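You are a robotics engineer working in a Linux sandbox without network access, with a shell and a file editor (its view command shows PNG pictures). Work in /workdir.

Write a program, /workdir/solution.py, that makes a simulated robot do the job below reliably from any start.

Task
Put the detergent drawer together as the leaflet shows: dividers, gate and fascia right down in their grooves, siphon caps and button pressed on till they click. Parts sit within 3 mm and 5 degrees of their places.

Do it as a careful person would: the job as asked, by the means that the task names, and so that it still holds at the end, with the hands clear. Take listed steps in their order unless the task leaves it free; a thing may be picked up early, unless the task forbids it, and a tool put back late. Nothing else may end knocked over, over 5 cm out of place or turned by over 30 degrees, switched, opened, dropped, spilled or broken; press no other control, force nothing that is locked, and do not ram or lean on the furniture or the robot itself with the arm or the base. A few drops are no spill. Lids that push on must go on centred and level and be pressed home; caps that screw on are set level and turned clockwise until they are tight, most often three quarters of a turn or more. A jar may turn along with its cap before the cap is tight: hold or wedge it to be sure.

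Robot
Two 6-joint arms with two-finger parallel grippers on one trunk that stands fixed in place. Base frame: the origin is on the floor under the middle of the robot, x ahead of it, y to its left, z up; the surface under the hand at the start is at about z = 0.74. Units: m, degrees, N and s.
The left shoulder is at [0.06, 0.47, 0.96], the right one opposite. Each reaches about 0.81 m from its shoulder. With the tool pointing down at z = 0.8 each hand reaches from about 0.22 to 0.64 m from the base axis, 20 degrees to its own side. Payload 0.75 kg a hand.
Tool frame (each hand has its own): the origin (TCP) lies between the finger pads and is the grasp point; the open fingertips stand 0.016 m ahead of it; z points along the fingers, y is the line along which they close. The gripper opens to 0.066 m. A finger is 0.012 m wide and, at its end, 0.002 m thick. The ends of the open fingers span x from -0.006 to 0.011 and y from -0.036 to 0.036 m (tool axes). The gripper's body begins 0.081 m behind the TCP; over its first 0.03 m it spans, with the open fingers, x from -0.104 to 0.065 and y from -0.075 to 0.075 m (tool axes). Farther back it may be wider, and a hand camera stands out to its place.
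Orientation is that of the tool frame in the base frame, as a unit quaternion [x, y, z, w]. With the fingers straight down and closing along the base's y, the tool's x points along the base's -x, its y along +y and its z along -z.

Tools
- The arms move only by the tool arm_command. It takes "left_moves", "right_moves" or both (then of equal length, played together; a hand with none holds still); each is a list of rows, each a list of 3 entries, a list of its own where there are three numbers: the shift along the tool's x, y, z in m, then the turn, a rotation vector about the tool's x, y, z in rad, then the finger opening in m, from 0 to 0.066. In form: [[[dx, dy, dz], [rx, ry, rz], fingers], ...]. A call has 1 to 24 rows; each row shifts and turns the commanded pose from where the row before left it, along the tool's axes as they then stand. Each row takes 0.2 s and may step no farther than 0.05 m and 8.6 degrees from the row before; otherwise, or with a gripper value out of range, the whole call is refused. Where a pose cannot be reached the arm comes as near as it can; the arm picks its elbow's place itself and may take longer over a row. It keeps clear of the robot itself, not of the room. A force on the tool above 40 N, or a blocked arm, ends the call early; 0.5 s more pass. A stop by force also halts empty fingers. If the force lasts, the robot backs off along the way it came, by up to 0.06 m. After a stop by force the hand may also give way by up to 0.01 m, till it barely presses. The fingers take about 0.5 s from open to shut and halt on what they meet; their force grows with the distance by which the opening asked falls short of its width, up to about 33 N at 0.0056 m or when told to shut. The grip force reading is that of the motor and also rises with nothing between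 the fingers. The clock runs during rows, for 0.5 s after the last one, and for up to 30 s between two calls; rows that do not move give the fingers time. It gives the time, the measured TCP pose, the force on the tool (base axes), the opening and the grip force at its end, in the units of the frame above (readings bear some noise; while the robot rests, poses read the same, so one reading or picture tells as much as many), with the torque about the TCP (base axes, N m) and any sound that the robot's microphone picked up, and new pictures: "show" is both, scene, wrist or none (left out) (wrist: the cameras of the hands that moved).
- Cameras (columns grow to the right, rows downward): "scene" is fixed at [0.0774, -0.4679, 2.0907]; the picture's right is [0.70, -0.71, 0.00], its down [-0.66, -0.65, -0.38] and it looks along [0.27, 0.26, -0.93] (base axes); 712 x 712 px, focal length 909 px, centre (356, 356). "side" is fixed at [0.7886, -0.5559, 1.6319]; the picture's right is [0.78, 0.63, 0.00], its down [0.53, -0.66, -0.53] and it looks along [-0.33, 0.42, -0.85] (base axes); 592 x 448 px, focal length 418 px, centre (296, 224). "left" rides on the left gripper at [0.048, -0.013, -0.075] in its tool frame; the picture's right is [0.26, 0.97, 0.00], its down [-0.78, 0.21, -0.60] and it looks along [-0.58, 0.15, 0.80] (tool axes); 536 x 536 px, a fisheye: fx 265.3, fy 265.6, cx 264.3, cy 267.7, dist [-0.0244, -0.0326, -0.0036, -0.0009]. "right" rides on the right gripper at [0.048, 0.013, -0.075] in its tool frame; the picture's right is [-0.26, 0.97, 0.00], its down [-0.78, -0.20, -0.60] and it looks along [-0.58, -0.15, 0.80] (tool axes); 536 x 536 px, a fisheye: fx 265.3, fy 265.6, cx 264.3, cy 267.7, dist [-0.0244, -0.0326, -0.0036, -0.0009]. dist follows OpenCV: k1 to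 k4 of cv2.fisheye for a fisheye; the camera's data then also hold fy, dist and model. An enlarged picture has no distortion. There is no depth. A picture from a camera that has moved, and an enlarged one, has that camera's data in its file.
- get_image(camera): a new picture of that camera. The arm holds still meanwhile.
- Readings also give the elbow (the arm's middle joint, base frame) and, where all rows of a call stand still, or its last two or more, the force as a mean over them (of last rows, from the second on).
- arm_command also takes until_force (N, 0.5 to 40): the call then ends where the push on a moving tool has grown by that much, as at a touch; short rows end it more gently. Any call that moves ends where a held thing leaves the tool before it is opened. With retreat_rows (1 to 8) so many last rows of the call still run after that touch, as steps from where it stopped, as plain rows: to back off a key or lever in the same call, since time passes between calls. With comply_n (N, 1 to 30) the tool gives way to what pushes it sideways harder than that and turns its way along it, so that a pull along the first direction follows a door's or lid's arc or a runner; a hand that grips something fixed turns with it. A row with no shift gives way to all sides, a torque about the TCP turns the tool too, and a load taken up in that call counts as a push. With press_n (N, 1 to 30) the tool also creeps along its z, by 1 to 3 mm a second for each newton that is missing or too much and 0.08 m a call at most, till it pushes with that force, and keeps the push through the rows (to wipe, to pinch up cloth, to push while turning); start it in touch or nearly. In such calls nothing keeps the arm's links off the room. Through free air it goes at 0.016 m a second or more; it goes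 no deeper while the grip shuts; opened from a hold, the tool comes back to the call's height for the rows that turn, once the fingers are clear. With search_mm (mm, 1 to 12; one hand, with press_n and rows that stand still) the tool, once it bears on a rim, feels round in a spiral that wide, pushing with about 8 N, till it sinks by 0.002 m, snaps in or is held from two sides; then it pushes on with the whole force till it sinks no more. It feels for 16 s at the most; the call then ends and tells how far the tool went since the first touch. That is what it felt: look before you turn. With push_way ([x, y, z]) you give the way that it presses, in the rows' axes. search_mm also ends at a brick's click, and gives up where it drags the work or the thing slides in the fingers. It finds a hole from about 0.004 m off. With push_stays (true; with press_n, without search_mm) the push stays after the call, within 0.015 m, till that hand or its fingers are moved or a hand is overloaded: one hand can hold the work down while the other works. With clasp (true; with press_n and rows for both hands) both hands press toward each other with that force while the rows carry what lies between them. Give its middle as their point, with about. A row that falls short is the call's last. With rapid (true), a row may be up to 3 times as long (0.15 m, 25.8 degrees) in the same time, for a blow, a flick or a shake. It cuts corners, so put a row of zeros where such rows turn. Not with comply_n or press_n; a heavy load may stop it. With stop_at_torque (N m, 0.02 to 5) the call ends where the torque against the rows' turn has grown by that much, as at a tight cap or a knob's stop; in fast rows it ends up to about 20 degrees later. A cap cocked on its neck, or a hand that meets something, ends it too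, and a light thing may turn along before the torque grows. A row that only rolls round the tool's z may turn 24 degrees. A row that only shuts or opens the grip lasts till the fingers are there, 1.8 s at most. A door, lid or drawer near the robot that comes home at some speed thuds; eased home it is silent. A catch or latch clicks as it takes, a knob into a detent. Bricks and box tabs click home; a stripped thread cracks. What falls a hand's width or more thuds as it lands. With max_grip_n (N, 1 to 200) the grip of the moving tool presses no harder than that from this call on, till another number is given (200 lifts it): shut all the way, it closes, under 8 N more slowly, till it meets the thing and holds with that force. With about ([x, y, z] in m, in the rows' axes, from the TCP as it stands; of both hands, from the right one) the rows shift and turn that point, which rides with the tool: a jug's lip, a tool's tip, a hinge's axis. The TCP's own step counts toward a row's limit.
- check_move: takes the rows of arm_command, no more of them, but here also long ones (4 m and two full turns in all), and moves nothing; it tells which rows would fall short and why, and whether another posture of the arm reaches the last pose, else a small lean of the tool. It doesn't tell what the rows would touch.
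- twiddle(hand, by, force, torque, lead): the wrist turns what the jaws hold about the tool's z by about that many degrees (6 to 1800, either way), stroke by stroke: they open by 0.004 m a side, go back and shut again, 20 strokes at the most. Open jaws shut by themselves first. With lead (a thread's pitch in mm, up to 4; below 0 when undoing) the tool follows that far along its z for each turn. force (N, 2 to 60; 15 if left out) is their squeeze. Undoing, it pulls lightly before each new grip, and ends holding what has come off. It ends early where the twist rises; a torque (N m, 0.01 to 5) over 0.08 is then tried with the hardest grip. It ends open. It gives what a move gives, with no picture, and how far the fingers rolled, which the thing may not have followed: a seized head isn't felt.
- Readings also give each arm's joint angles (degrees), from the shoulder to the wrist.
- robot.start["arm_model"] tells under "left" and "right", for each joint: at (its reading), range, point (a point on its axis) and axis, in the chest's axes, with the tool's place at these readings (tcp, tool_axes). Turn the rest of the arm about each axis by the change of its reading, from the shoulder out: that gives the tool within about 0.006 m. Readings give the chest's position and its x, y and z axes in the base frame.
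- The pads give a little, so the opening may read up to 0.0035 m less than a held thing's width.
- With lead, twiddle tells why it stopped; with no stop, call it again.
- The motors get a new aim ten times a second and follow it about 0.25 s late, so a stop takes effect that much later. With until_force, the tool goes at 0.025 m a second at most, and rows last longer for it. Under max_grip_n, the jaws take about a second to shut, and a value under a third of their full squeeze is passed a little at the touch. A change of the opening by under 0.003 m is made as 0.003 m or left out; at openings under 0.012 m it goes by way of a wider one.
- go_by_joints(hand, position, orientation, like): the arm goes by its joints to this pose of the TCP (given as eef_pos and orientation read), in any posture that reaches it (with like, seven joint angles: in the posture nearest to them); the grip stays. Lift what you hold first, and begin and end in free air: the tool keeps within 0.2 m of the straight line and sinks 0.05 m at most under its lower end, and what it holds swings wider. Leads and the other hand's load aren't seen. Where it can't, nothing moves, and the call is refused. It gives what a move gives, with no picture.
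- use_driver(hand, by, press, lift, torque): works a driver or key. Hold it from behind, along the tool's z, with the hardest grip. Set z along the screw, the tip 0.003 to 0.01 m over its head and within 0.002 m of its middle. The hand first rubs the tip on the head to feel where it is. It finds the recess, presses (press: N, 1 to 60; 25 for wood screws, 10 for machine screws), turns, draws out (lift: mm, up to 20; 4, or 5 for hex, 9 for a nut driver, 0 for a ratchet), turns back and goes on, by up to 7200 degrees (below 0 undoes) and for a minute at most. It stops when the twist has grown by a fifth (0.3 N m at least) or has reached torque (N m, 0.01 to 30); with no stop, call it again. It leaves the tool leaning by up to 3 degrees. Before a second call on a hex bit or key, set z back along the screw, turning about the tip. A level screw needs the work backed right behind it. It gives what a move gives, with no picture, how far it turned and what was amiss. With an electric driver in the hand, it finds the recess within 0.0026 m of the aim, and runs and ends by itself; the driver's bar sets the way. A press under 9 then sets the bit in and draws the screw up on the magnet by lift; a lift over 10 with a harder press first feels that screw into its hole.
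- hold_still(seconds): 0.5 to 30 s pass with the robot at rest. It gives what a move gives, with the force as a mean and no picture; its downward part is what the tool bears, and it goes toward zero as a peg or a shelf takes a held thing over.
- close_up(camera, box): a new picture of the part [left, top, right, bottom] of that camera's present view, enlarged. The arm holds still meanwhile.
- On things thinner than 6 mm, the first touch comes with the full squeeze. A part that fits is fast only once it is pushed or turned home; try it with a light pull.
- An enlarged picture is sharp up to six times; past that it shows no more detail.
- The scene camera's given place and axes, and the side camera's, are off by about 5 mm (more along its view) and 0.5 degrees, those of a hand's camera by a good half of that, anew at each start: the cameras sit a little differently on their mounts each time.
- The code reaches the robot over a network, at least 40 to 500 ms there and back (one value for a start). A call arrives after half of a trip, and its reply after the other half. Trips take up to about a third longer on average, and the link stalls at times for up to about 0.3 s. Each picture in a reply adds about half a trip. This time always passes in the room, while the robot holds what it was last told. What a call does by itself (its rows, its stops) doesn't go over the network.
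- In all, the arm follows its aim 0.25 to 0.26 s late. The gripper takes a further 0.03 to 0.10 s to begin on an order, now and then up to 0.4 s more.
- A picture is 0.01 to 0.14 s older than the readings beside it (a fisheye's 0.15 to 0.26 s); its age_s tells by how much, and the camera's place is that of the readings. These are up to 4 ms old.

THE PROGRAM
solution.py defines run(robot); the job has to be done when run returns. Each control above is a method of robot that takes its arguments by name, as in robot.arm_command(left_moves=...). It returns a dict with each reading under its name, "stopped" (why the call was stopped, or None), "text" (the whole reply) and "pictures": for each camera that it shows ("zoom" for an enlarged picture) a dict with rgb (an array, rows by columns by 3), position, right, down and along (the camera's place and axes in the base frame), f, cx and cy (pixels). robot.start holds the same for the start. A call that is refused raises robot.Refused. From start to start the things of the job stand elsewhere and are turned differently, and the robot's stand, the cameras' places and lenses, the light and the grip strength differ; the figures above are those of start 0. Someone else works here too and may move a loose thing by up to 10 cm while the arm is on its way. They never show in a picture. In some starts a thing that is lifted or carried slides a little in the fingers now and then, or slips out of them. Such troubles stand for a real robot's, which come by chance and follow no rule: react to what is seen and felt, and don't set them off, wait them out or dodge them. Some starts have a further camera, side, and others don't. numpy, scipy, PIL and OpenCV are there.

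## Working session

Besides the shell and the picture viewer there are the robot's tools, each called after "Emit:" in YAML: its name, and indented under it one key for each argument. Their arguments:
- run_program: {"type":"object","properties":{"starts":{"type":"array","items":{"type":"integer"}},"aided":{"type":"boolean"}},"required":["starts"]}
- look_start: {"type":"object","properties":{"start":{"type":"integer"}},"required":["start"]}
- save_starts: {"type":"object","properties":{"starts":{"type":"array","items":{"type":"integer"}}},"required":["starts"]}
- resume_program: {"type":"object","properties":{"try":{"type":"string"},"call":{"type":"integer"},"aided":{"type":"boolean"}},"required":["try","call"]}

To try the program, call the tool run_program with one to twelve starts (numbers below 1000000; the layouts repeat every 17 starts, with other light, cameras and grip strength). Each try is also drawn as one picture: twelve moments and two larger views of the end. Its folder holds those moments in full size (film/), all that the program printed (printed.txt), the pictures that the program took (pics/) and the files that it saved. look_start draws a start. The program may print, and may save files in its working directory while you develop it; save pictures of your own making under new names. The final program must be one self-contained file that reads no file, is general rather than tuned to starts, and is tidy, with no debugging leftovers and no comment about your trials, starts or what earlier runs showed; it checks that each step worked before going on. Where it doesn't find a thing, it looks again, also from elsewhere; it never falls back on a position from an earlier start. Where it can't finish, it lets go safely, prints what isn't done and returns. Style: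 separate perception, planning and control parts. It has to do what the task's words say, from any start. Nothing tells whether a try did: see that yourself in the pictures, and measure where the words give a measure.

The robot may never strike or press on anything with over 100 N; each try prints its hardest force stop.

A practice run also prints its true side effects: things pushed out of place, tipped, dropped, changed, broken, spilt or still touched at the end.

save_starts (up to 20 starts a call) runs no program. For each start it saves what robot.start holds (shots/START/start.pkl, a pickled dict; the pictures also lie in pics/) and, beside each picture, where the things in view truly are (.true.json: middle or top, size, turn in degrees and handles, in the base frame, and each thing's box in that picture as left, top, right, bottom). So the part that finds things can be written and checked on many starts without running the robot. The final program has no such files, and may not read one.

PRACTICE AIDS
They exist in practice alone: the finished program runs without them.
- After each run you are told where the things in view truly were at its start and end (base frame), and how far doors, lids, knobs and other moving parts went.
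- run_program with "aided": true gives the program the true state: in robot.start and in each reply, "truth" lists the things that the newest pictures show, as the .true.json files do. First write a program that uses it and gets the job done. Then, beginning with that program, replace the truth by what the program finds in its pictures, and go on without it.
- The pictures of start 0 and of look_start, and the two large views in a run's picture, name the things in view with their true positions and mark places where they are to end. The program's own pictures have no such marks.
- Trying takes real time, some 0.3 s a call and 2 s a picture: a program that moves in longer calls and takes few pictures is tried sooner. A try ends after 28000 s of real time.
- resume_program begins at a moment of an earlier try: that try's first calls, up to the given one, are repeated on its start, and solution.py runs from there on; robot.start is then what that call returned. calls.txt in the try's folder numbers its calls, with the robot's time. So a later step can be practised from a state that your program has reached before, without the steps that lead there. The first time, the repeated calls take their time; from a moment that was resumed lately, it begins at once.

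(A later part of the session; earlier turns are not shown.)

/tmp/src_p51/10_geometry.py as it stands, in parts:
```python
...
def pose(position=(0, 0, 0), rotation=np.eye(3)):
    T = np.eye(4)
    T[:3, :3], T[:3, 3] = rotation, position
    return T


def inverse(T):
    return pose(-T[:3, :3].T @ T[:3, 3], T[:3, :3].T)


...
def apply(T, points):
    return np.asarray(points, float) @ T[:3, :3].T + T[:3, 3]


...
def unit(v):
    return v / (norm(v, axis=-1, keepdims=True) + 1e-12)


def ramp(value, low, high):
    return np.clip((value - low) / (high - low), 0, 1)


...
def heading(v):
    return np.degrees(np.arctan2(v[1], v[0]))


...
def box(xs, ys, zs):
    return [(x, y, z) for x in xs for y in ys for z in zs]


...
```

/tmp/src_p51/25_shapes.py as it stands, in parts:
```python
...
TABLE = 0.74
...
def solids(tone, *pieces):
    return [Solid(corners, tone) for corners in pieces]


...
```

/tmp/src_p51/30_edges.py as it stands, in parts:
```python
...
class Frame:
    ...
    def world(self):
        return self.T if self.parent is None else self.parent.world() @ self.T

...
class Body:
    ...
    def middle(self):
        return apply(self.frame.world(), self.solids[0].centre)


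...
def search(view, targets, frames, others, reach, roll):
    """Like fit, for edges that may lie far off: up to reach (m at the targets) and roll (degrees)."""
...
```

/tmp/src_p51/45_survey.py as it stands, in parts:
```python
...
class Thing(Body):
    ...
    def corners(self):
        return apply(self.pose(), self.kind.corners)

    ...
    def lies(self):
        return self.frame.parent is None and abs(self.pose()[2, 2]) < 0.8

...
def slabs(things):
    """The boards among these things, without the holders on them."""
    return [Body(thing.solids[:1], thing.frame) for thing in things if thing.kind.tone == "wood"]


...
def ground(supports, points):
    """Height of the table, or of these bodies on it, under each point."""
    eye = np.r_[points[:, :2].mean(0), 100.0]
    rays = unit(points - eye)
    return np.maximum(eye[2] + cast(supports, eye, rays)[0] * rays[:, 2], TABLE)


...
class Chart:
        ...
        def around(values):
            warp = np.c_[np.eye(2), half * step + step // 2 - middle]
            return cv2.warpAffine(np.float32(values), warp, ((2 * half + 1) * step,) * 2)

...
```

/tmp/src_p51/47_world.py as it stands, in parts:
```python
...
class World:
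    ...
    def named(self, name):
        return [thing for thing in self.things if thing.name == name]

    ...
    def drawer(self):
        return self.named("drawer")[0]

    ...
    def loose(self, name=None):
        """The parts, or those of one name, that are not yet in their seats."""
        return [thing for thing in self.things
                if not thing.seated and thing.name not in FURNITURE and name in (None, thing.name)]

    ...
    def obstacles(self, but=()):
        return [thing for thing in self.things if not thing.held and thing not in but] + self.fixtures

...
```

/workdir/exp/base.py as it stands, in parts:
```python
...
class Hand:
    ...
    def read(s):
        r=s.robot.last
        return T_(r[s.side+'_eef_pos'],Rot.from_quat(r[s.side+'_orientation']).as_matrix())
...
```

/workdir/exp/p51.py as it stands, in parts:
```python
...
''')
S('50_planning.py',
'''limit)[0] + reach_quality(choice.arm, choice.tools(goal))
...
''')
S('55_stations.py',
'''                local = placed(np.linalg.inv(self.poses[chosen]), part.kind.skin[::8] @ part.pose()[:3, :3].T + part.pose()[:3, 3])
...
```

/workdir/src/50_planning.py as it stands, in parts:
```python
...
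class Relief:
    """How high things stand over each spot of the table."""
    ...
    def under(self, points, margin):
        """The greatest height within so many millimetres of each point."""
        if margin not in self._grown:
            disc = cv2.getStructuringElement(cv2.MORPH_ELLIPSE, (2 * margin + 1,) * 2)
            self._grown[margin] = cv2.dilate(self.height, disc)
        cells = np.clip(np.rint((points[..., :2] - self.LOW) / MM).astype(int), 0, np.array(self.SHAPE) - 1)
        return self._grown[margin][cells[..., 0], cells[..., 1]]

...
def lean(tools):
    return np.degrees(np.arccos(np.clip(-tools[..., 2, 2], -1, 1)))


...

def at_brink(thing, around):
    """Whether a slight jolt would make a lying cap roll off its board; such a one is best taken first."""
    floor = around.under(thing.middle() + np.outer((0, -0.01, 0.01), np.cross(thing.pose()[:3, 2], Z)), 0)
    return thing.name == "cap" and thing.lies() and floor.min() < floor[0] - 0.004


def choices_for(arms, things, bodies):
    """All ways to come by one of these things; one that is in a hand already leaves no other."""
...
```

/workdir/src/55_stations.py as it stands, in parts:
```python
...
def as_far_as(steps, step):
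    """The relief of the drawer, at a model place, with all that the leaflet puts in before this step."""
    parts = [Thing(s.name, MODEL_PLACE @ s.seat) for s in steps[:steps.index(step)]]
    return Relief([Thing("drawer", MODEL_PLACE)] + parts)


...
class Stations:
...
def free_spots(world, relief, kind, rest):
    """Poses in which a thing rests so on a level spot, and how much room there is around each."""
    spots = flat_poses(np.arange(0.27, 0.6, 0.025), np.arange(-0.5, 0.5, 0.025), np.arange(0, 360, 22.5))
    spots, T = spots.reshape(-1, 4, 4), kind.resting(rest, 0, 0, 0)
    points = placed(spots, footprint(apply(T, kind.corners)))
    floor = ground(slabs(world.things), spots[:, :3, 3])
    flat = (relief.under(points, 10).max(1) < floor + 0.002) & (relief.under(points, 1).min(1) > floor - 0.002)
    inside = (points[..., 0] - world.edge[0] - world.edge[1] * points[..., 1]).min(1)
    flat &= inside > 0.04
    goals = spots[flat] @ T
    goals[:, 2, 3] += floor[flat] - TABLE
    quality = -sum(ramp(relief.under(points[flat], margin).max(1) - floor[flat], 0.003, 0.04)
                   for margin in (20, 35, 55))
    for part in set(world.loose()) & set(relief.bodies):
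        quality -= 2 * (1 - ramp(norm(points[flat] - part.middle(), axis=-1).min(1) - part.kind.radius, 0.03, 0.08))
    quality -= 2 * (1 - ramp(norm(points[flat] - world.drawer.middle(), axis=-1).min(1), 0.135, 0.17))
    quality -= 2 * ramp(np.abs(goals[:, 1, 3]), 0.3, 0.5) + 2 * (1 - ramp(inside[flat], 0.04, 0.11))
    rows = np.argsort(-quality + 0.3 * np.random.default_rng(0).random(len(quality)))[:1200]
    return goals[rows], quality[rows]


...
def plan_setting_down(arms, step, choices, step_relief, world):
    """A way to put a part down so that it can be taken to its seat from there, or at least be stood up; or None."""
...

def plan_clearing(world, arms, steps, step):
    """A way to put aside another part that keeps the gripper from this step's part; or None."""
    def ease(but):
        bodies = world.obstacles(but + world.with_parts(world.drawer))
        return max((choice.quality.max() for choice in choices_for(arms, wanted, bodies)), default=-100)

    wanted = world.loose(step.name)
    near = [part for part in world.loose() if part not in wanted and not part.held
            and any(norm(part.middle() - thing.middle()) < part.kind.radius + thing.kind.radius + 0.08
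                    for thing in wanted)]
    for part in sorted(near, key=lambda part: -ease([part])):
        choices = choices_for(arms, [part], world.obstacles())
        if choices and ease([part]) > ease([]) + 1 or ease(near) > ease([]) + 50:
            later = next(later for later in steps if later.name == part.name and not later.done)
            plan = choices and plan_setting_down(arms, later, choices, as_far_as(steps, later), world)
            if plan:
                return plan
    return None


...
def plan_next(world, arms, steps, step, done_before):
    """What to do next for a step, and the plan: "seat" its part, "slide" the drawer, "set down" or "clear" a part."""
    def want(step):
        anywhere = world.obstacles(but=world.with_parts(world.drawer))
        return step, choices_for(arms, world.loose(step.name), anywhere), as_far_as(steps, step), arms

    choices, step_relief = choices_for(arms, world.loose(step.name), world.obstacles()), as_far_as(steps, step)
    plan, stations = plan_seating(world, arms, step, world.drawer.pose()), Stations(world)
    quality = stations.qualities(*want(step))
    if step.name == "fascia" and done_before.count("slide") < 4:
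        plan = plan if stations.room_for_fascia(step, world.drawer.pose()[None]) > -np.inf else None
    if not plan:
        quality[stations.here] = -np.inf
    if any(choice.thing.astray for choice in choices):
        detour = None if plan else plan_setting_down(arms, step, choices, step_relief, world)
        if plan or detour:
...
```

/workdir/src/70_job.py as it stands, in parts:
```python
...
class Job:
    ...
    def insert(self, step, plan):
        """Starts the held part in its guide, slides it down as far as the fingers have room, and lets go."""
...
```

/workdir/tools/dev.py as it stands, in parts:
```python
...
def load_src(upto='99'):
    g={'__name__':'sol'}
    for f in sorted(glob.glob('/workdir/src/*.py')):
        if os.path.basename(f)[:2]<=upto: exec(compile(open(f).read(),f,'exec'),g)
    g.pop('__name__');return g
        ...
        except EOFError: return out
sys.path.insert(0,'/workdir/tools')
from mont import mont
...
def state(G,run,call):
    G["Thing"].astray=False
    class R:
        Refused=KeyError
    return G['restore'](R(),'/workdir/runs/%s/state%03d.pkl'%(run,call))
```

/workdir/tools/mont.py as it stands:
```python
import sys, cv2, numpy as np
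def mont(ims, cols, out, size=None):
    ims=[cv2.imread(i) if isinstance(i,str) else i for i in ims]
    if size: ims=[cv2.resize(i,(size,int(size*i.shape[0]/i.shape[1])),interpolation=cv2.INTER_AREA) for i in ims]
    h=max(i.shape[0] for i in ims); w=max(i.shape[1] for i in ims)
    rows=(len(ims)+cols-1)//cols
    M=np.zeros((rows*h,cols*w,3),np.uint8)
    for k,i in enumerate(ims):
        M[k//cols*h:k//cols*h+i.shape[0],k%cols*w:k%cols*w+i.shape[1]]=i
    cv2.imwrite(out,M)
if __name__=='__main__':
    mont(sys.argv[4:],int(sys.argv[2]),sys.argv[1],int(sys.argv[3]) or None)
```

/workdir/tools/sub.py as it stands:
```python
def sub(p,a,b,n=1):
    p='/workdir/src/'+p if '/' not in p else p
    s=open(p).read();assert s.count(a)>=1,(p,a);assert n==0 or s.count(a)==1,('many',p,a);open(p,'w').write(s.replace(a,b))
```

View /workdir/view/a.png

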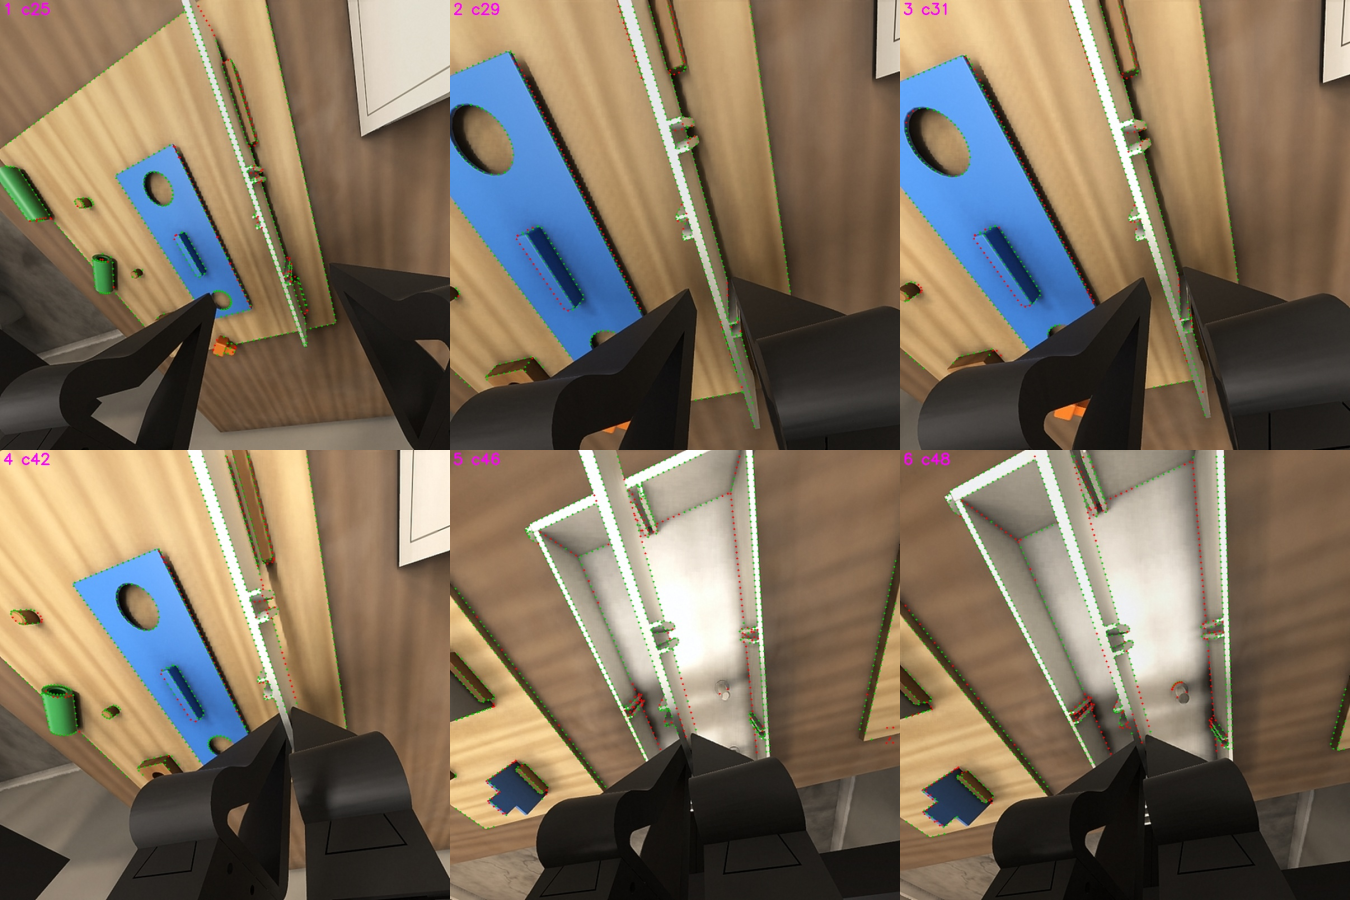

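```bash
cd /workdir && cat > exp/edge2.py <<'E'
import sys,glob,re;sys.path.insert(0,'tools')
from dev import *
G=load_src();globals().update({k:v for k,v in G.items() if k[:2]!='__'})
seen=set();n=0
for run in sorted(glob.glob('runs/0*_start*')):
    try: t=open(run+'/notes.txt').read()
    except: continue
    m=re.search(r'\[(\d+) \d+s\] checkpoint surveyed',t)
    if not m or run[8:] in seen: continue
    try: job,_=state(G,run[5:],int(m.group(1)))
    except Exception as e: continue
    w=job.world;seen.add(run[8:]);n+=1
    for c in w.loose('cap'):
        if not c.lies(): continue
        side=unit(np.cross(c.pose()[:3,2],Z));ds=np.arange(-0.1,0.1001,0.001)
        pts=c.middle()+ds[:,None]*side;g=ground(slabs(w.things),pts);g0=g[len(ds)//2]
        b=w.named('siphon board')[0];loc=apply(inverse(b.pose()),c.middle());half=b.solids[0].corners.max(0)
        inside=(half-np.abs(loc))[:2];k=inside.argmin()
        if inside.min()>0.012 or inside.min()<-0.012: continue
        out=b.pose()[:3,k]*np.sign(loc[k])
        ang=np.degrees(np.arcsin(abs(out@c.pose()[:3,2])))
        roll=side*np.sign(side@out)
        print(run[5:],'inside',(inside*1000).round(),'axis vs edge',round(ang),'roll dir',round(heading(roll)),'tilt',round(c.pose()[2,2],2),'z',round((c.middle()[2]-TABLE)*1000),'to table edge',round((c.middle()[0]-w.edge[0]-w.edge[1]*c.middle()[1])*1000),'T' if 'cap is not where' in t else '')
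print(n)
E
OMP_NUM_THREADS=1 python3 exp/edge2.py
```

```text
038_start62 inside [76.  3.] axis vs edge 32 roll dir 149 tilt 0.06 z 14 to table edge 75 
038_start69 inside [68. -8.] axis vs edge 71 roll dir -101 tilt 0.32 z 13 to table edge 82 
038_start69 inside [101.  10.] axis vs edge 35 roll dir -154 tilt 0.02 z 18 to table edge 95 
038_start80 inside [62. -5.] axis vs edge 61 roll dir -120 tilt -0.29 z 14 to table edge 62 
038_start81 inside [ 55. -10.] axis vs edge 62 roll dir 111 tilt -0.32 z 12 to table edge 68 
039_start86 inside [68. -8.] axis vs edge 70 roll dir -101 tilt 0.34 z 13 to table edge 82 
039_start86 inside [101.  10.] axis vs edge 36 roll dir -153 tilt 0.0 z 17 to table edge 94 
039_start92 inside [21. -4.] axis vs edge 71 roll dir 99 tilt -0.32 z 12 to table edge 77 
039_start96 inside [77.  3.] axis vs edge 31 roll dir 149 tilt -0.09 z 16 to table edge 74 
039_start97 inside [62. -3.] axis vs edge 62 roll dir -116 tilt 0.35 z 13 to table edge 68 T
039_start98 inside [55. -9.] axis vs edge 65 roll dir 110 tilt 0.23 z 13 to table edge 66 
045_start103 inside [101.  10.] axis vs edge 35 roll dir -154 tilt 0.01 z 17 to table edge 92 
045_start103 inside [68. -8.] axis vs edge 70 roll dir -102 tilt 0.34 z 13 to table edge 79 
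045_start109 inside [21. -4.] axis vs edge 72 roll dir 99 tilt 0.3 z 12 to table edge 72 
045_start113 inside [77.  2.] axis vs edge 32 roll dir 147 tilt -0.15 z 14 to table edge 70 
045_start114 inside [62. -5.] axis vs edge 63 roll dir -120 tilt -0.27 z 14 to table edge 61 
045_start118 inside [  4. -12.] axis vs edge 13 roll dir -167 tilt -0.01 z 8 to table edge 60 
046_start13 inside [ 55. -10.] axis vs edge 62 roll dir 110 tilt -0.31 z 12 to table edge 68 
046_start2 inside [57.  1.] axis vs edge 41 roll dir 136 tilt 0.05 z 15 to table edge 103 
046_start3 inside [33.  3.] axis vs edge 13 roll dir 164 tilt 0.01 z 17 to table edge 58 
046_start5 inside [81.  9.] axis vs edge 57 roll dir 134 tilt 0.02 z 16 to table edge 62 
046_start8 inside [ 9. 27.] axis vs edge 66 roll dir 26 tilt 0.02 z 16 to table edge 93 
047_start120 inside [101.  10.] axis vs edge 35 roll dir -154 tilt 0.02 z 17 to table edge 96 
047_start120 inside [68. -8.] axis vs edge 71 roll dir -102 tilt 0.33 z 14 to table edge 83 
047_start121 inside [57.  1.] axis vs edge 37 roll dir 139 tilt -0.29 z 16 to table edge 99 
047_start122 inside [33.  3.] axis vs edge 13 roll dir 166 tilt -0.05 z 17 to table edge 68 
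047_start124 inside [81.  9.] axis vs edge 57 roll dir 135 tilt 0.0 z 16 to table edge 60 
047_start126 inside [21. -4.] axis vs edge 70 roll dir 100 tilt 0.33 z 14 to table edge 73 
047_start127 inside [ 9. 27.] axis vs edge 66 roll dir 26 tilt 0.02 z 16 to table edge 102 
049_start130 inside [77.  3.] axis vs edge 32 roll dir 148 tilt 0.02 z 16 to table edge 75 T
049_start131 inside [62. -3.] axis vs edge 66 roll dir -115 tilt -0.28 z 13 to table edge 70 
049_start132 inside [55. -9.] axis vs edge 62 roll dir 110 tilt -0.33 z 12 to table edge 64 
051_start12 inside [62. -3.] axis vs edge 65 roll dir -114 tilt -0.31 z 14 to table edge 72 
053_start137 inside [101.  10.] axis vs edge 35 roll dir -153 tilt 0.03 z 16 to table edge 145 
053_start137 inside [68. -8.] axis vs edge 70 roll dir -100 tilt 0.34 z 14 to table edge 129 
053_start138 inside [57.  1.] axis vs edge 41 roll dir 136 tilt 0.08 z 15 to table edge 99 
053_start139 inside [33.  3.] axis vs edge 13 roll dir 166 tilt -0.01 z 17 to table edge 60 T
053_start141 inside [80.  9.] axis vs edge 56 roll dir 137 tilt 0.1 z 16 to table edge 65 
053_start143 inside [21. -4.] axis vs edge 70 roll dir 98 tilt 0.33 z 15 to table edge 74 
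055_start144 inside [10. 26.] axis vs edge 66 roll dir 26 tilt 0.04 z 16 to table edge 99 
055_start147 inside [76.  3.] axis vs edge 32 roll dir 148 tilt 0.03 z 16 to table edge 75 
055_start147 inside [12. 58.] axis vs edge 73 roll dir 162 tilt 0.0 z 17 to table edge 130 
055_start148 inside [62. -3.] axis vs edge 67 roll dir -113 tilt -0.27 z 14 to table edge 71 
055_start149 inside [ 55. -10.] axis vs edge 64 roll dir 112 tilt 0.22 z 14 to table edge 65 
057_start154 inside [101.  10.] axis vs edge 35 roll dir -153 tilt 0.02 z 17 to table edge 89 
057_start154 inside [68. -8.] axis vs edge 77 roll dir -103 tilt 0.21 z 14 to table edge 76 
057_start155 inside [58. -0.] axis vs edge 42 roll dir 136 tilt 0.03 z 15 to table edge 90 
057_start156 inside [33.  3.] axis vs edge 13 roll dir 165 tilt -0.01 z 17 to table edge 64 
057_start158 inside [81.  9.] axis vs edge 57 roll dir 136 tilt 0.04 z 16 to table edge 59 
062_start160 inside [21. -4.] axis vs edge 70 roll dir 100 tilt 0.33 z 15 to table edge 73 
062_start161 inside [10. 26.] axis vs edge 65 roll dir 26 tilt 0.06 z 16 to table edge 98 
062_start164 inside [76.  3.] axis vs edge 32 roll dir 148 tilt 0.08 z 16 to table edge 74 
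062_start165 inside [62. -3.] axis vs edge 59 roll dir -116 tilt 0.42 z 15 to table edge 64 
062_start166 inside [ 55. -10.] axis vs edge 63 roll dir 111 tilt -0.28 z 12 to table edge 62 
063_start169 inside [  4. -12.] axis vs edge 13 roll dir -166 tilt 0.01 z 8 to table edge 59 
063_start171 inside [68. -8.] axis vs edge 71 roll dir -101 tilt 0.33 z 14 to table edge 84 
063_start171 inside [101.  10.] axis vs edge 35 roll dir -154 tilt 0.05 z 17 to table edge 97 
063_start172 inside [58.  0.] axis vs edge 41 roll dir 136 tilt 0.03 z 16 to table edge 91 
063_start173 inside [33.  2.] axis vs edge 13 roll dir 165 tilt 0.01 z 17 to table edge 57 T
064_start175 inside [81.  9.] axis vs edge 57 roll dir 135 tilt 0.02 z 16 to table edge 58 
064_start177 inside [21. -4.] axis vs edge 69 roll dir 101 tilt 0.33 z 15 to table edge 74 
064_start178 inside [ 9. 26.] axis vs edge 66 roll dir 25 tilt -0.12 z 17 to table edge 104 
064_start181 inside [77.  3.] axis vs edge 32 roll dir 149 tilt 0.02 z 16 to table edge 75 
97
```

```bash
cd /workdir && for r in 176 179; do echo == $r; grep "TROUBLE\|done \|SOUND" runs/064_start$r/notes.txt | cut -c1-100; done; echo == 178;  grep "TROUBLE\|done \|SOUND" runs/064_start178/notes.txt | cut -c1-100
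```

```text
== 176
[56 108s] checkpoint done long divider
[97 195s] checkpoint done short divider
[158 325s] checkpoint done short divider
[204 424s] checkpoint done gate
[217 456s] TROUBLE the cap is not where it was
[277 566s] SOUND ['heard: snap']
[281 570s] checkpoint done cap
[335 678s] SOUND ['heard: snap']
[339 682s] checkpoint done cap
[373 747s] checkpoint done cover
[441 892s] SOUND ['heard: snap']
[445 897s] checkpoint done button
[514 1031s] checkpoint done fascia
== 179
[50 102s] checkpoint done long divider
[95 201s] checkpoint done short divider
[95 201s] TROUBLE there is no way to get the short divider to its place
[138 292s] checkpoint done short divider
[186 382s] checkpoint done gate
[268 547s] SOUND ['heard: snap']
[272 551s] checkpoint done cap
[333 675s] SOUND ['heard: snap']
[337 680s] checkpoint done cap
[345 704s] TROUBLE the cover is not where it was
[389 790s] checkpoint done cover
[596 1098s] TROUBLE the button does not enter its guide
[678 1265s] SOUND ['heard: snap']
[682 1270s] checkpoint done button
[719 1334s] checkpoint done fascia
== 178
[54 104s] checkpoint done long divider
[90 184s] checkpoint done short divider
[139 295s] checkpoint done short divider
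[171 351s] checkpoint done gate
[218 440s] SOUND ['heard: snap']
[222 445s] checkpoint done cap
[457 783s] TROUBLE the cap does not enter its guide
[561 1013s] SOUND ['heard: snap']
[565 1017s] checkpoint done cap
[596 1072s] checkpoint done cover
[658 1201s] SOUND ['heard: snap']
[662 1205s] checkpoint done button
[698 1266s] checkpoint done fascia
```

```bash
cd /workdir && cat > /tmp/p55.py <<'E'
import sys;sys.path.insert(0,'/workdir/tools')
from sub import sub
sub('50_planning.py','''def at_brink(thing, around):
    """Whether a slight jolt would make a lying cap roll off its board; such a one is best taken first."""
    floor = around.under(thing.middle() + np.outer((0, -0.01, 0.01), np.cross(thing.pose()[:3, 2], Z)), 0)
    return thing.name == "cap" and thing.lies() and floor.min() < floor[0] - 0.004
''','''def at_brink(thing, relief):
    """Whether a lying cap would roll off its board at a slight jolt, and so is best taken first."""
    axis = thing.pose()[:3, 2]
    beside = thing.middle() + np.array(box((-1, 1), (-1, 1), (0,))) @ [0.0105 * np.cross(axis, Z), 0.015 * axis, Z]
    free_side = (relief.under(beside, 0).reshape(2, 2) < TABLE + 0.002).all(1).any()
    return thing.name == "cap" and thing.lies() and thing.middle()[2] > TABLE + 0.0135 and free_side
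''')
sub('55_stations.py','''def plan_clearing(world, arms, steps, step):''','''def plan_putting_aside(world, arms, steps, part):
    """A way to put down elsewhere a part whose turn has not yet come; or None."""
    step = next(step for step in steps if step.name == part.name and not step.done)
    choices = choices_for(arms, [part], world.obstacles())
    return plan_setting_down(arms, step, choices, as_far_as(steps, step), world) if choices else None


def plan_clearing(world, arms, steps, step):''')
sub('55_stations.py','''        choices = choices_for(arms, [part], world.obstacles())
        if choices and ease([part]) > ease([]) + 1 or ease(near) > ease([]) + 50:
            later = next(later for later in steps if later.name == part.name and not later.done)
            plan = choices and plan_setting_down(arms, later, choices, as_far_as(steps, later), world)
            if plan:
''','''        if ease([part]) > ease([]) + 1 or ease(near) > ease([]) + 50:
            plan = plan_putting_aside(world, arms, steps, part)
            if plan:
''')
sub('55_stations.py','''    """What to do next for a step, and the plan: "seat" its part, "slide" the drawer, "set down" or "clear" a part."""
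''','''    """What to do next for a step, and the plan for it.

    That is to "seat" or "set down" its part, to "slide" the drawer, or to "clear" or "save" another part.
    """
''')
sub('55_stations.py','''    choices, step_relief = choices_for(arms, world.loose(step.name), world.obstacles()), as_far_as(steps, step)
''','''    if step.name != "cap" and not done_before and not any(arm.holds for arm in arms):
        for cap in world.loose("cap"):
            detour = at_brink(cap, Relief(world.boards)) and plan_putting_aside(world, arms, steps, cap)
            if detour:
                return "save", detour
    choices, step_relief = choices_for(arms, world.loose(step.name), world.obstacles()), as_far_as(steps, step)
''')
sub('55_stations.py','''    quality -= 2 * (1 - ramp(norm(points[flat] - world.drawer''','''    for offset in 0.025 * np.array([X, -X, Y, -Y]):
        quality -= 2 * (relief.under(goals[:, :3, 3] + goals[:, :3, :3] @ kind.centre + offset, 1) < floor[flat] - 0.002)
    quality -= 2 * (1 - ramp(norm(points[flat] - world.drawer''')
E
python3 /tmp/p55.py; cat > exp/edge3.py <<'E'
import sys,glob,re;sys.path.insert(0,'tools')
from dev import *
G=load_src();globals().update({k:v for k,v in G.items() if k[:2]!='__'})
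for run in sorted(glob.glob('runs/0*_start*')):
    try: t=open(run+'/notes.txt').read()
    except: continue
    m=re.search(r'\[(\d+) \d+s\] checkpoint surveyed',t)
    if not m: continue
    try: job,_=state(G,run[5:],int(m.group(1)))
    except Exception as e: continue
    w=job.world
    for c in w.loose('cap'):
        if at_brink(c,Relief(w.boards)):
            p=plan_putting_aside(w,job.arms,job.steps,c)
            print(run[5:],int(run.split('start')[1])%17,c.middle(),p and (round(p.quality,1),p.goal[:3,3],p.goal[:3,2],round(lean(c.pose()@p.grip))),'drawer',w.drawer.middle()[:2],'board',w.named('siphon board')[0].middle()[:2])
E
OMP_NUM_THREADS=1 python3 exp/edge3.py
```

```text
046_start3 3 [ 0.35 -0.34  0.76] (np.float64(-5.7), array([ 0.6 , -0.25,  0.74]), array([0., 0., 1.]), 44) drawer [ 0.46 -0.14] board [ 0.47 -0.43]
047_start122 3 [ 0.36 -0.34  0.76] (np.float64(-8.7), array([ 0.6 , -0.25,  0.74]), array([0., 0., 1.]), 48) drawer [ 0.46 -0.14] board [ 0.47 -0.44]
051_start3 3 [ 0.35 -0.34  0.76] (np.float64(-5.7), array([ 0.6 , -0.25,  0.74]), array([0., 0., 1.]), 44) drawer [ 0.46 -0.14] board [ 0.47 -0.43]
053_start139 3 [ 0.36 -0.34  0.76] (np.float64(-5.8), array([ 0.6 , -0.25,  0.74]), array([0., 0., 1.]), 46) drawer [ 0.46 -0.14] board [ 0.47 -0.43]
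055_start149 13 [ 0.31 -0.24  0.75] (np.float64(-2.6), array([0.35, 0.08, 0.74]), array([0., 0., 1.]), 32) drawer [ 0.43 -0.08] board [ 0.44 -0.31]
057_start156 3 [ 0.35 -0.35  0.76] (np.float64(-6.5), array([ 0.6 , -0.25,  0.74]), array([0., 0., 1.]), 45) drawer [ 0.45 -0.15] board [ 0.47 -0.44]
063_start173 3 [ 0.36 -0.34  0.76] (np.float64(-5.4), array([ 0.6 , -0.25,  0.74]), array([0., 0., 1.]), 45) drawer [ 0.46 -0.14] board [ 0.47 -0.44]
064_start173 3 [ 0.36 -0.34  0.76] (np.float64(-5.4), array([ 0.6 , -0.25,  0.74]), array([0., 0., 1.]), 45) drawer [ 0.46 -0.14] board [ 0.47 -0.44]
```

```bash
cd /workdir && cat > /tmp/p56.py <<'E'
import sys;sys.path.insert(0,'/workdir/tools')
from sub import sub
sub('50_planning.py','''thing.lies() and thing.middle()[2] > TABLE + 0.0135 and free_side''','''thing.lies() and relief.under(thing.middle(), 2) > TABLE + 0.002 and free_side''')
sub('55_stations.py','''step.name != "cap" and not done_before and not''','''step.name != "cap" and done_before.count("save") < 3 and not''')
E
python3 /tmp/p56.py; OMP_NUM_THREADS=1 python3 exp/edge3.py | cut -c1-60; X='  aim\|in hand\|checkpoint [^t]\|mount\|find' W=200 tools/n.sh 064_start179 0 112 | grep -v "rel\|hangs\|faces\|lengthw\|cap end"
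```

```text
046_start3 3 [ 0.35 -0.34  0.76] (np.float64(-5.7), array([ 
047_start122 3 [ 0.36 -0.34  0.76] (np.float64(-8.7), array(
051_start3 3 [ 0.35 -0.34  0.76] (np.float64(-5.7), array([ 
053_start139 3 [ 0.36 -0.34  0.76] (np.float64(-5.8), array(
057_start156 3 [ 0.35 -0.35  0.76] (np.float64(-6.5), array(
063_start173 3 [ 0.36 -0.34  0.76] (np.float64(-5.4), array(
064_start173 3 [ 0.36 -0.34  0.76] (np.float64(-5.4), array(
[21 19s] survey [('drawer', (0.69)), ('siphon board', (0.66)), ('divider board', (0.56)), ('leaflet', (0.42)), ('cover', (0.81)), ('gate', (0.64)), ('cap', (0.75)), ('cap', (0.64)), ('button', (0.65))
[21 19s] next long divider -1.2 -1.2 best -1.0
[24 57s] look 1 [ 5.36 -2.56 0.78 -0.16 -0.2 -1.02] drawe:0.59 sipho:0.70 cover:0.81 butto:0.41 long :0.77
[24 57s] take long divider right -1.3 lean 15.0 [ 9.48 0. 41.04] 0.003 0.013
[27 63s] look 2 [-0.28 1.23 -0.93 0.72 -0.22 0.08] sipho:0.82 cover:0.52 long :0.72
[29 66s] look 3 [-0.28 0.19 0.06 0.29 0.23 0.15] sipho:0.79 cover:0.56 long :0.63
[31 70s] gripped [-0.15 -0.21 -0.54] 0.001
[37 75s] look 4 [ 0.27 -0.64 0.82 -0.55 0.01 -0.13] drawe:0.13 sipho:0.70 divid:0.01 cover:0.82 gate:0.00 cap:0.63 long :0.87 short:0.00
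[39 84s] look 5 [ 0.49 -0.21 -0.52 -0.02 -0.28 -0.02] drawe:0.72 sipho:0.65 divid:0.72 cover:0.66 long :0.82
[39 84s] try 1 [111.5 0. 0. ] False
[41 87s] look 6 [-0.42 -0.45 -0.46 -0.08 -0.25 -0.02] drawe:0.74 sipho:0.72 divid:0.70 cover:0.33 long :0.78
[43 90s] look 7 [-0.14 0.16 0.36 -0.07 -0.01 -0.01] drawe:0.73 sipho:0.74 divid:0.71 cover:0.53 long :0.77
[45 93s] look 8 [-0.15 -0.23 -0.25 -0.07 -0.02 0.12] drawe:0.75 sipho:0.78 divid:0.64 long :0.77
[45 93s] down 0.000
[47 97s] look 9 [-0.45 0.09 0.07 0.09 0.08 -0.06] drawe:0.71 sipho:0.80 divid:0.70 long :0.65
[50 102s] look 10 [ 0.09 0.06 0.23 -0.05 0.04 0.1 ] drawe:0.74 sipho:0.80 divid:0.69 gate:0.52 long :0.62
[50 102s] off seat long divider 0.62 [ 0.03 -0.11 -0.31] 0.191
[50 102s] next short divider -1.5 -1.5 best -1.1
[54 119s] look 11 [ 2.15 9.86 -4.2 -2.44 2.68 -1.09] drawe:0.62 divid:0.70 gate:0.58 long :0.55 fasci:0.51 short:0.67
[54 119s] take short divider left -1.65 lean 15.0 [-4.52 0. 41.04] 0.003 0.013
[57 124s] look 12 [-0.25 0.14 0.75 -0.03 -0.05 -0.11] divid:0.69 gate:0.54 short:0.52
[59 127s] look 13 [ 0.19 0.17 0.04 -0.01 0.02 -0.05] divid:0.69 gate:0.62 short:0.54
[61 131s] gripped [-1. 0.35 -0.09] 0.001
[67 136s] look 14 [-0.09 -0.39 -0.32 0.33 -0.3 0.05] drawe:0.71 divid:0.55 long :0.50 short:0.44
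[70 150s] look 15 [ 1.35 -0.39 -0.58 0.14 1.15 0.24] drawe:0.66 long :0.81 short:0.37
[70 150s] try 1 [ 0. -26.5 0. ] False
[72 153s] look 16 [ 0.02 0.45 0.11 -0. 0.18 0.04] drawe:0.66 long :0.82 short:0.46
[74 156s] look 17 [-0.02 0.04 0.2 0.09 0.11 0.04] drawe:0.63 long :0.78 short:0.41
[76 158s] look 18 [-0.19 0.11 -0.35 0.13 -0.06 0.03] drawe:0.62 long :0.52 short:0.47
[76 158s] down 0.000
[78 163s] look 19 [ 0.78 0.48 -0.07 -0.08 -0.19 -0.29] drawe:0.64 long :0.59 short:0.36
[81 168s] look 20 [ 0.52 -0.39 -0.17 -0. -0.04 -0.04] drawe:0.67 sipho:0.35 divid:0.78 long :0.67 short:0.48
[81 168s] off seat short divider 0.48 [-0.26 -0.09 1.94] 2.067
[86 186s] look 21 [ 1.24 1.52 -0.62 -0.33 0.57 -0.37] drawe:0.70 sipho:0.82 divid:0.86 long :0.57 short:0.35
[86 186s] off seat short divider 0.35 [-0.09 0.06 0.84] 0.892
[88 189s] look 22 [-0.19 0.1 -0.38 0.11 0.08 -0.07] drawe:0.68 sipho:0.85 divid:0.85 long :0.53 short:0.42
[91 197s] pressed 6 6.0 [ 1.25 1.7 -4.14] [-0.38 -0.73 7.49] proud 0.3
[95 201s] look 23 [ 0.01 -0.29 0.01 -0.04 0.05 -0.16] drawe:0.71 sipho:0.82 divid:0.86 cover:0.40 long :0.60 short:0.39
[95 201s] off seat short divider 0.39 [-0.01 -0. 0.94] 0.992
[95 201s] next short divider None -inf best -inf
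[95 201s] TROUBLE there is no way to get the short divider to its place
[95 201s] checkpoint trouble
[106 212s] survey [('drawer', (0.67)), ('long divider', (0.6)), ('short divider', (0.39)), ('siphon board', (0.77)), ('divider board', (0.59)), ('leaflet', (0.4)), ('cover', (0.81)), ('gate', (0.62)),
[106 212s] next short divider -2.9 -2.9 best -1.2
[109 238s] look 24 [ 0.01 1.98 -0.54 -0.38 -0.08 0.33] drawe:0.73 long :0.59 divid:0.80 gate:0.55 short:0.66
[109 238s] take short divider left -3.32 lean 29.0 [-1.08 0. 42.46] 0.003 0.013
```

```bash
cd /workdir && python3 - <<'E'
import sys;sys.path.insert(0,'/workdir/tools')
from dev import *
for n in (4,11,12,13,14,15,20,21,22,23,24):
    d=pickle.load(open('/workdir/runs/064_start179/look%03d.pkl'%n,'rb'))
    print(n,[(t[0][:5],t[1][:3,3].round(3),t[1][2,:3].round(2)) for t in d['things'] if t[0] in('short divider','fascia','divider board') and not t[3] and not t[2]])
E
X='  aim\|in hand\|checkpoint [^t]\|mount\|find' W=200 tools/n.sh 064_start179 337 362 | grep -v "rel\|hangs\|faces\|lengthw\|cap end"; sed -n 295,305p src/47_world.py
```

```text
4 [('divid', array([0.451, 0.255, 0.74 ]), array([-0.,  0.,  1.])), ('fasci', array([0.419, 0.354, 0.749]), array([-0.01, -0.  ,  1.  ])), ('short', array([0.5  , 0.248, 0.749]), array([-0.01,  0.01,  1.  ])), ('short', array([ 0.642, -0.112,  0.745]), array([-0.08,  1.  , -0.03]))]
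11 [('divid', array([0.451, 0.255, 0.74 ]), array([-0.,  0.,  1.])), ('fasci', array([0.417, 0.355, 0.749]), array([0.02, 0.  , 1.  ])), ('short', array([0.5  , 0.247, 0.749]), array([-0.01, -0.02,  1.  ]))]
12 [('divid', array([0.451, 0.256, 0.74 ]), array([-0.,  0.,  1.])), ('fasci', array([0.417, 0.355, 0.749]), array([0.02, 0.  , 1.  ])), ('short', array([0.5  , 0.247, 0.749]), array([-0.03, -0.02,  1.  ]))]
13 [('divid', array([0.451, 0.256, 0.74 ]), array([-0.,  0.,  1.])), ('fasci', array([0.417, 0.355, 0.749]), array([0.02, 0.  , 1.  ])), ('short', array([0.5  , 0.247, 0.749]), array([-0.03, -0.02,  1.  ]))]
14 [('divid', array([0.451, 0.255, 0.74 ]), array([-0.,  0.,  1.])), ('fasci', array([0.417, 0.355, 0.749]), array([0.02, 0.  , 1.  ]))]
15 [('divid', array([0.451, 0.255, 0.74 ]), array([-0.,  0.,  1.]))]
20 [('divid', array([0.451, 0.256, 0.74 ]), array([-0.,  0.,  1.]))]
21 [('divid', array([0.451, 0.255, 0.74 ]), array([-0.,  0.,  1.])), ('short', array([ 0.642, -0.112,  0.745]), array([-0.08,  1.  , -0.03]))]
22 [('divid', array([0.451, 0.255, 0.74 ]), array([-0.,  0.,  1.])), ('short', array([ 0.642, -0.112,  0.745]), array([-0.08,  1.  , -0.03]))]
23 [('divid', array([0.451, 0.255, 0.74 ]), array([-0.,  0.,  1.])), ('short', array([ 0.642, -0.112,  0.745]), array([-0.08,  1.  , -0.03]))]
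24 [('divid', array([0.451, 0.255, 0.74 ]), array([-0.,  0.,  1.])), ('fasci', array([0.419, 0.354, 0.749]), array([-0.01, -0.  ,  1.  ])), ('short', array([0.496, 0.181, 0.749]), array([-0.03, -0.03,  1.  ]))]
[337 680s] look 87 [-0.01 -0.25 0.16 0.13 0.03 0.08] drawe:0.65 long :0.43 sipho:0.80 divid:0.79 cap:0.19 fasci:0.55 short:0.28
[337 680s] off seat cap 0.19 [-0.08 0.04 -0.53] -0.506
[337 680s] next cover -1.9 -1.9 best -1.9
[342 698s] look 88 [-1.01 -0.1 0.48 -0.31 -0.23 0.02] drawe:0.54 sipho:0.84 cover:0.87
[342 698s] take cover right -1.92 lean 30.0 [-8.17 0. 24.56] 0.005 0.013
[345 704s] look 89 [-0.6 0.68 1.06 0.27 -0.26 0.15] sipho:0.80 cover:0.04
[345 704s] TROUBLE the cover is not where it was
[345 704s] checkpoint trouble
[357 715s] survey [('drawer', (0.81)), ('long divider', 0.0), ('short divider', 0.0), ('gate', 0.0), ('cap', 0.0), ('cap', 0.0), ('short divider', 0.0), ('siphon board', (0.78)), ('divider board', (0.
[357 715s] next cover -1.9 -1.9 best -1.9
[360 739s] look 90 [-0.1 -0.22 0.1 -0.19 -0.13 0.05] drawe:0.66 long :0.67 cap:0.53 sipho:0.83 cover:0.88 butto:0.62
[360 739s] take cover right -1.92 lean 30.0 [ 8.17 -0. 24.56] 0.005 0.013
    def _loosen(thing, tool, unsure):
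        if thing.held:
            thing.loosen_about(tool.T @ pose(PADS), FIRM_GRIP)
        elif thing.kind.tone == "wood":
            thing.loosen(0.5, 0.05, 0.1, 0.2)
        elif thing.name == "drawer":
            thing.loosen(5 if unsure else 2, 0.05, 0.1, 3 if unsure else 1)
        elif thing.seated:
            thing.loosen(*((2, 1, 4, 2) if thing.name == "cover" else (0.35, 1, 5, 0.7)))
        else:
            thing.loosen(5 if unsure else 1.5, 2, 0.7, 4 if unsure else 2)
```

```bash
cd /workdir && grep "find" runs/064_start179/notes.txt | head -32 | cut -c1-120; tools/v.sh 064_start179 3 450 88 89 90; sed -n 487,560p src/45_survey.py
```

```text
[21 19s] find drawer 0.46 [ 0.43 -0.05  0.76] [ 0. -0.  1.]
[21 19s] find siphon board 0.45 [ 0.43 -0.3   0.75] [-0.  0.  1.]
[21 19s] find divider board 0.29 [ 0.44 -0.31  0.75] [0. 0. 1.]
[21 19s] find divider board 0.35 [0.45 0.25 0.75] [0. 0. 1.]
[21 19s] find drawer 0.69 [ 0.43 -0.05  0.76] [-0.  0.  1.]
[21 19s] find siphon board 0.66 [ 0.43 -0.31  0.75] [0. 0. 1.]
[21 19s] find divider board 0.56 [0.45 0.26 0.75] [-0.  0.  1.]
[21 19s] find leaflet 0.42 [0.69 0.15 0.87] [ 0. -0.  1.]
[21 19s] find cover 0.81 [ 0.43 -0.31  0.76] [-0. -0.  1.]
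[21 19s] find gate 0.64 [0.39 0.22 0.78] [ 0.   -0.01  1.  ]
[21 19s] find cap 0.75 [ 0.33 -0.29  0.76] [-1.   -0.01  0.01]
[21 19s] find cap 0.64 [ 0.3  -0.36  0.75] [-0.98 -0.07 -0.21]
[21 19s] find button 0.65 [ 0.34 -0.41  0.76] [-1.   -0.01 -0.01]
[21 19s] find fascia 0.57 [0.42 0.35 0.78] [-0.01 -0.    1.  ]
[21 19s] find long divider 0.71 [ 0.51 -0.29  0.77] [ 0.01 -0.01  1.  ]
[21 19s] find short divider 0.51 [0.5  0.25 0.77] [-0.    0.01  1.  ]
[21 19s] find short divider 0.38 [ 0.64 -0.13  0.74] [-0.09  1.   -0.03]
[106 212s] find siphon board 0.77 [ 0.43 -0.31  0.75] [-0.  0.  1.]
[106 212s] find divider board 0.59 [0.45 0.26 0.75] [-0.  0.  1.]
[106 212s] find leaflet 0.4 [0.69 0.06 0.87] [-0. -0.  1.]
[106 212s] find cover 0.81 [ 0.43 -0.31  0.76] [-0. -0.  1.]
[106 212s] find gate 0.62 [0.39 0.22 0.78] [ 0.   -0.01  1.  ]
[106 212s] find cap 0.77 [ 0.33 -0.29  0.76] [-1.   -0.01  0.02]
[106 212s] find cap 0.64 [ 0.3  -0.35  0.75] [-0.98 -0.07 -0.21]
[106 212s] find button 0.68 [ 0.34 -0.4   0.76] [-1.   -0.   -0.03]
[106 212s] find fascia 0.56 [0.42 0.35 0.78] [-0.01 -0.    1.  ]
[106 212s] find short divider 0.45 [0.5  0.18 0.77] [-0.02  0.06  1.  ]
[357 715s] find siphon board 0.78 [ 0.43 -0.31  0.75] [-0.  0.  1.]
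[357 715s] find divider board 0.65 [0.45 0.26 0.75] [-0. -0.  1.]
[357 715s] find leaflet 0.41 [0.69 0.06 0.87] [-0. -0.  1.]
[357 715s] find cover 0.82 [ 0.39 -0.3   0.76] [-0. -0.  1.]
[357 715s] find button 0.68 [ 0.34 -0.4   0.76] [-1.   -0.   -0.03]

def own_score(view, thing, known):
    """A thing's score without those of its edges that the known things would show anyway."""
    theirs = cKDTree(np.vstack([edges.pixels for edges in lay_out([view], known, (), 2, 0)]))
    near = 0.002 * view.f / norm(thing.middle() - view.frame.world()[:3, 3])
    outcome = Fit(lay_out([view], [thing], known, 7, 0.001), [thing.frame], np.eye(6))
    return outcome.score(thing, lambda edges: theirs.query(edges.pixels)[0] > near)


def likeliest(name, view, guesses, known, astray=False):
    """The thing at the best of these guesses, or at a pose that looks much like that one and fits better."""
    thing = Thing(name, np.eye(4))
    thing.astray = astray
    if guesses:
        best_fit(view, thing, guesses, known, 0.012 if name in FURNITURE else 0.005)
        T, board = thing.pose(), thing.kind.tone == "wood"
        turns = (0, 90, 180, 270) if board else (0,) if name == "leaflet" else (0, 180)
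        twins = [turned(T, rot(Z, turn), thing.middle()) for turn in turns]
        if name not in FURNITURE:
            twins = [T] + rivals(thing, known, view.frame.world()[:3, 3])
        thing.score = best_fit(view, thing, twins, known, 0.012 if board else 0.004)
        thing.lay_on(known, view.frame.world()[:3, 3])
    note("find", name, round(thing.score, 2), thing.middle(), thing.pose()[2, :3])  #DEV
    return thing


def find(name, view, chart, known, before):
    """The thing of that name which the view shows beside the known ones, or None; it may be where it was before."""
    kind, boards = KINDS[name], slabs(known)
    if name == "leaflet":
        guesses = chart.leaflet_guesses()
    elif kind.tone == "wood":
        guesses = chart.board_guesses(kind, 3)
    elif name == "drawer":
        guesses = [shifted(T, Z * (TABLE - T[2, 3])) for T in chart.guesses(kind, boards, 4)]
    else:
        guesses = [come_to_rest(kind, T, boards) for T in chart.guesses(kind, boards, 4)]
    if name in ("short divider", "gate"):
        guesses += holders(name, known)
    guesses += [thing.pose() for thing in before if thing.name == name and name in FURNITURE]
    guesses = [T for T in guesses if all(norm(apply(T, kind.centre) - t.middle()) > 0.3 * kind.radius
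                                         for t in known if t.kind.tone != "wood" or kind.tone == "wood")]
    thing = likeliest(name, view, guesses, known)
    if name not in FURNITURE and kind.radius > 0.06 and thing.score < 0.45:
        strays = [let_down(kind, T @ flip, bearers(known), chart.eye)
                  for T in chart.stray_guesses(name, known, 5) for flip in kind.flips]
        stray = likeliest(name, view, strays, known, astray=True)
        note("own", round(own_score(view, thing, known), 2), round(own_score(view, stray, known), 2))  #DEV
        thing = stray if own_score(view, stray, known) > max(own_score(view, thing, known), 0.33) else thing
    return thing if thing.score > (0.1 if name in FURNITURE[1:] else 0.27) else None


def find_all(names, view, chart, known, before=()):
    """Adds what it finds to the known things; of rivals for a place the clearer one gets it, or the one that had it."""
    def claim(thing):
        had_it = any(t.name == thing.name and norm(t.middle() - thing.middle()) < 0.012 for t in before)
        return thing.score + 0.25 * had_it

    for _, group in itertools.groupby(names, lambda name: KINDS[name].tone):
        wanted = list(group)
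        while wanted:
            found = [find(name, view, chart, known, before) for name in dict.fromkeys(wanted)]
            wanted = [name for name in wanted if any(thing and thing.name == name for thing in found)]
            fresh = []
            for thing in sorted(filter(None, found), key=claim, reverse=True):
                if all(norm(thing.middle() - t.middle()) > thing.kind.radius + t.kind.radius for t in fresh):
                    fresh.append(thing)
                    wanted.remove(thing.name)
                    if thing.kind.tone != "wood":
                        chart.strike_out(thing, 15 if thing.name == "leaflet" else 4)
            known += fresh


def level(T):
```

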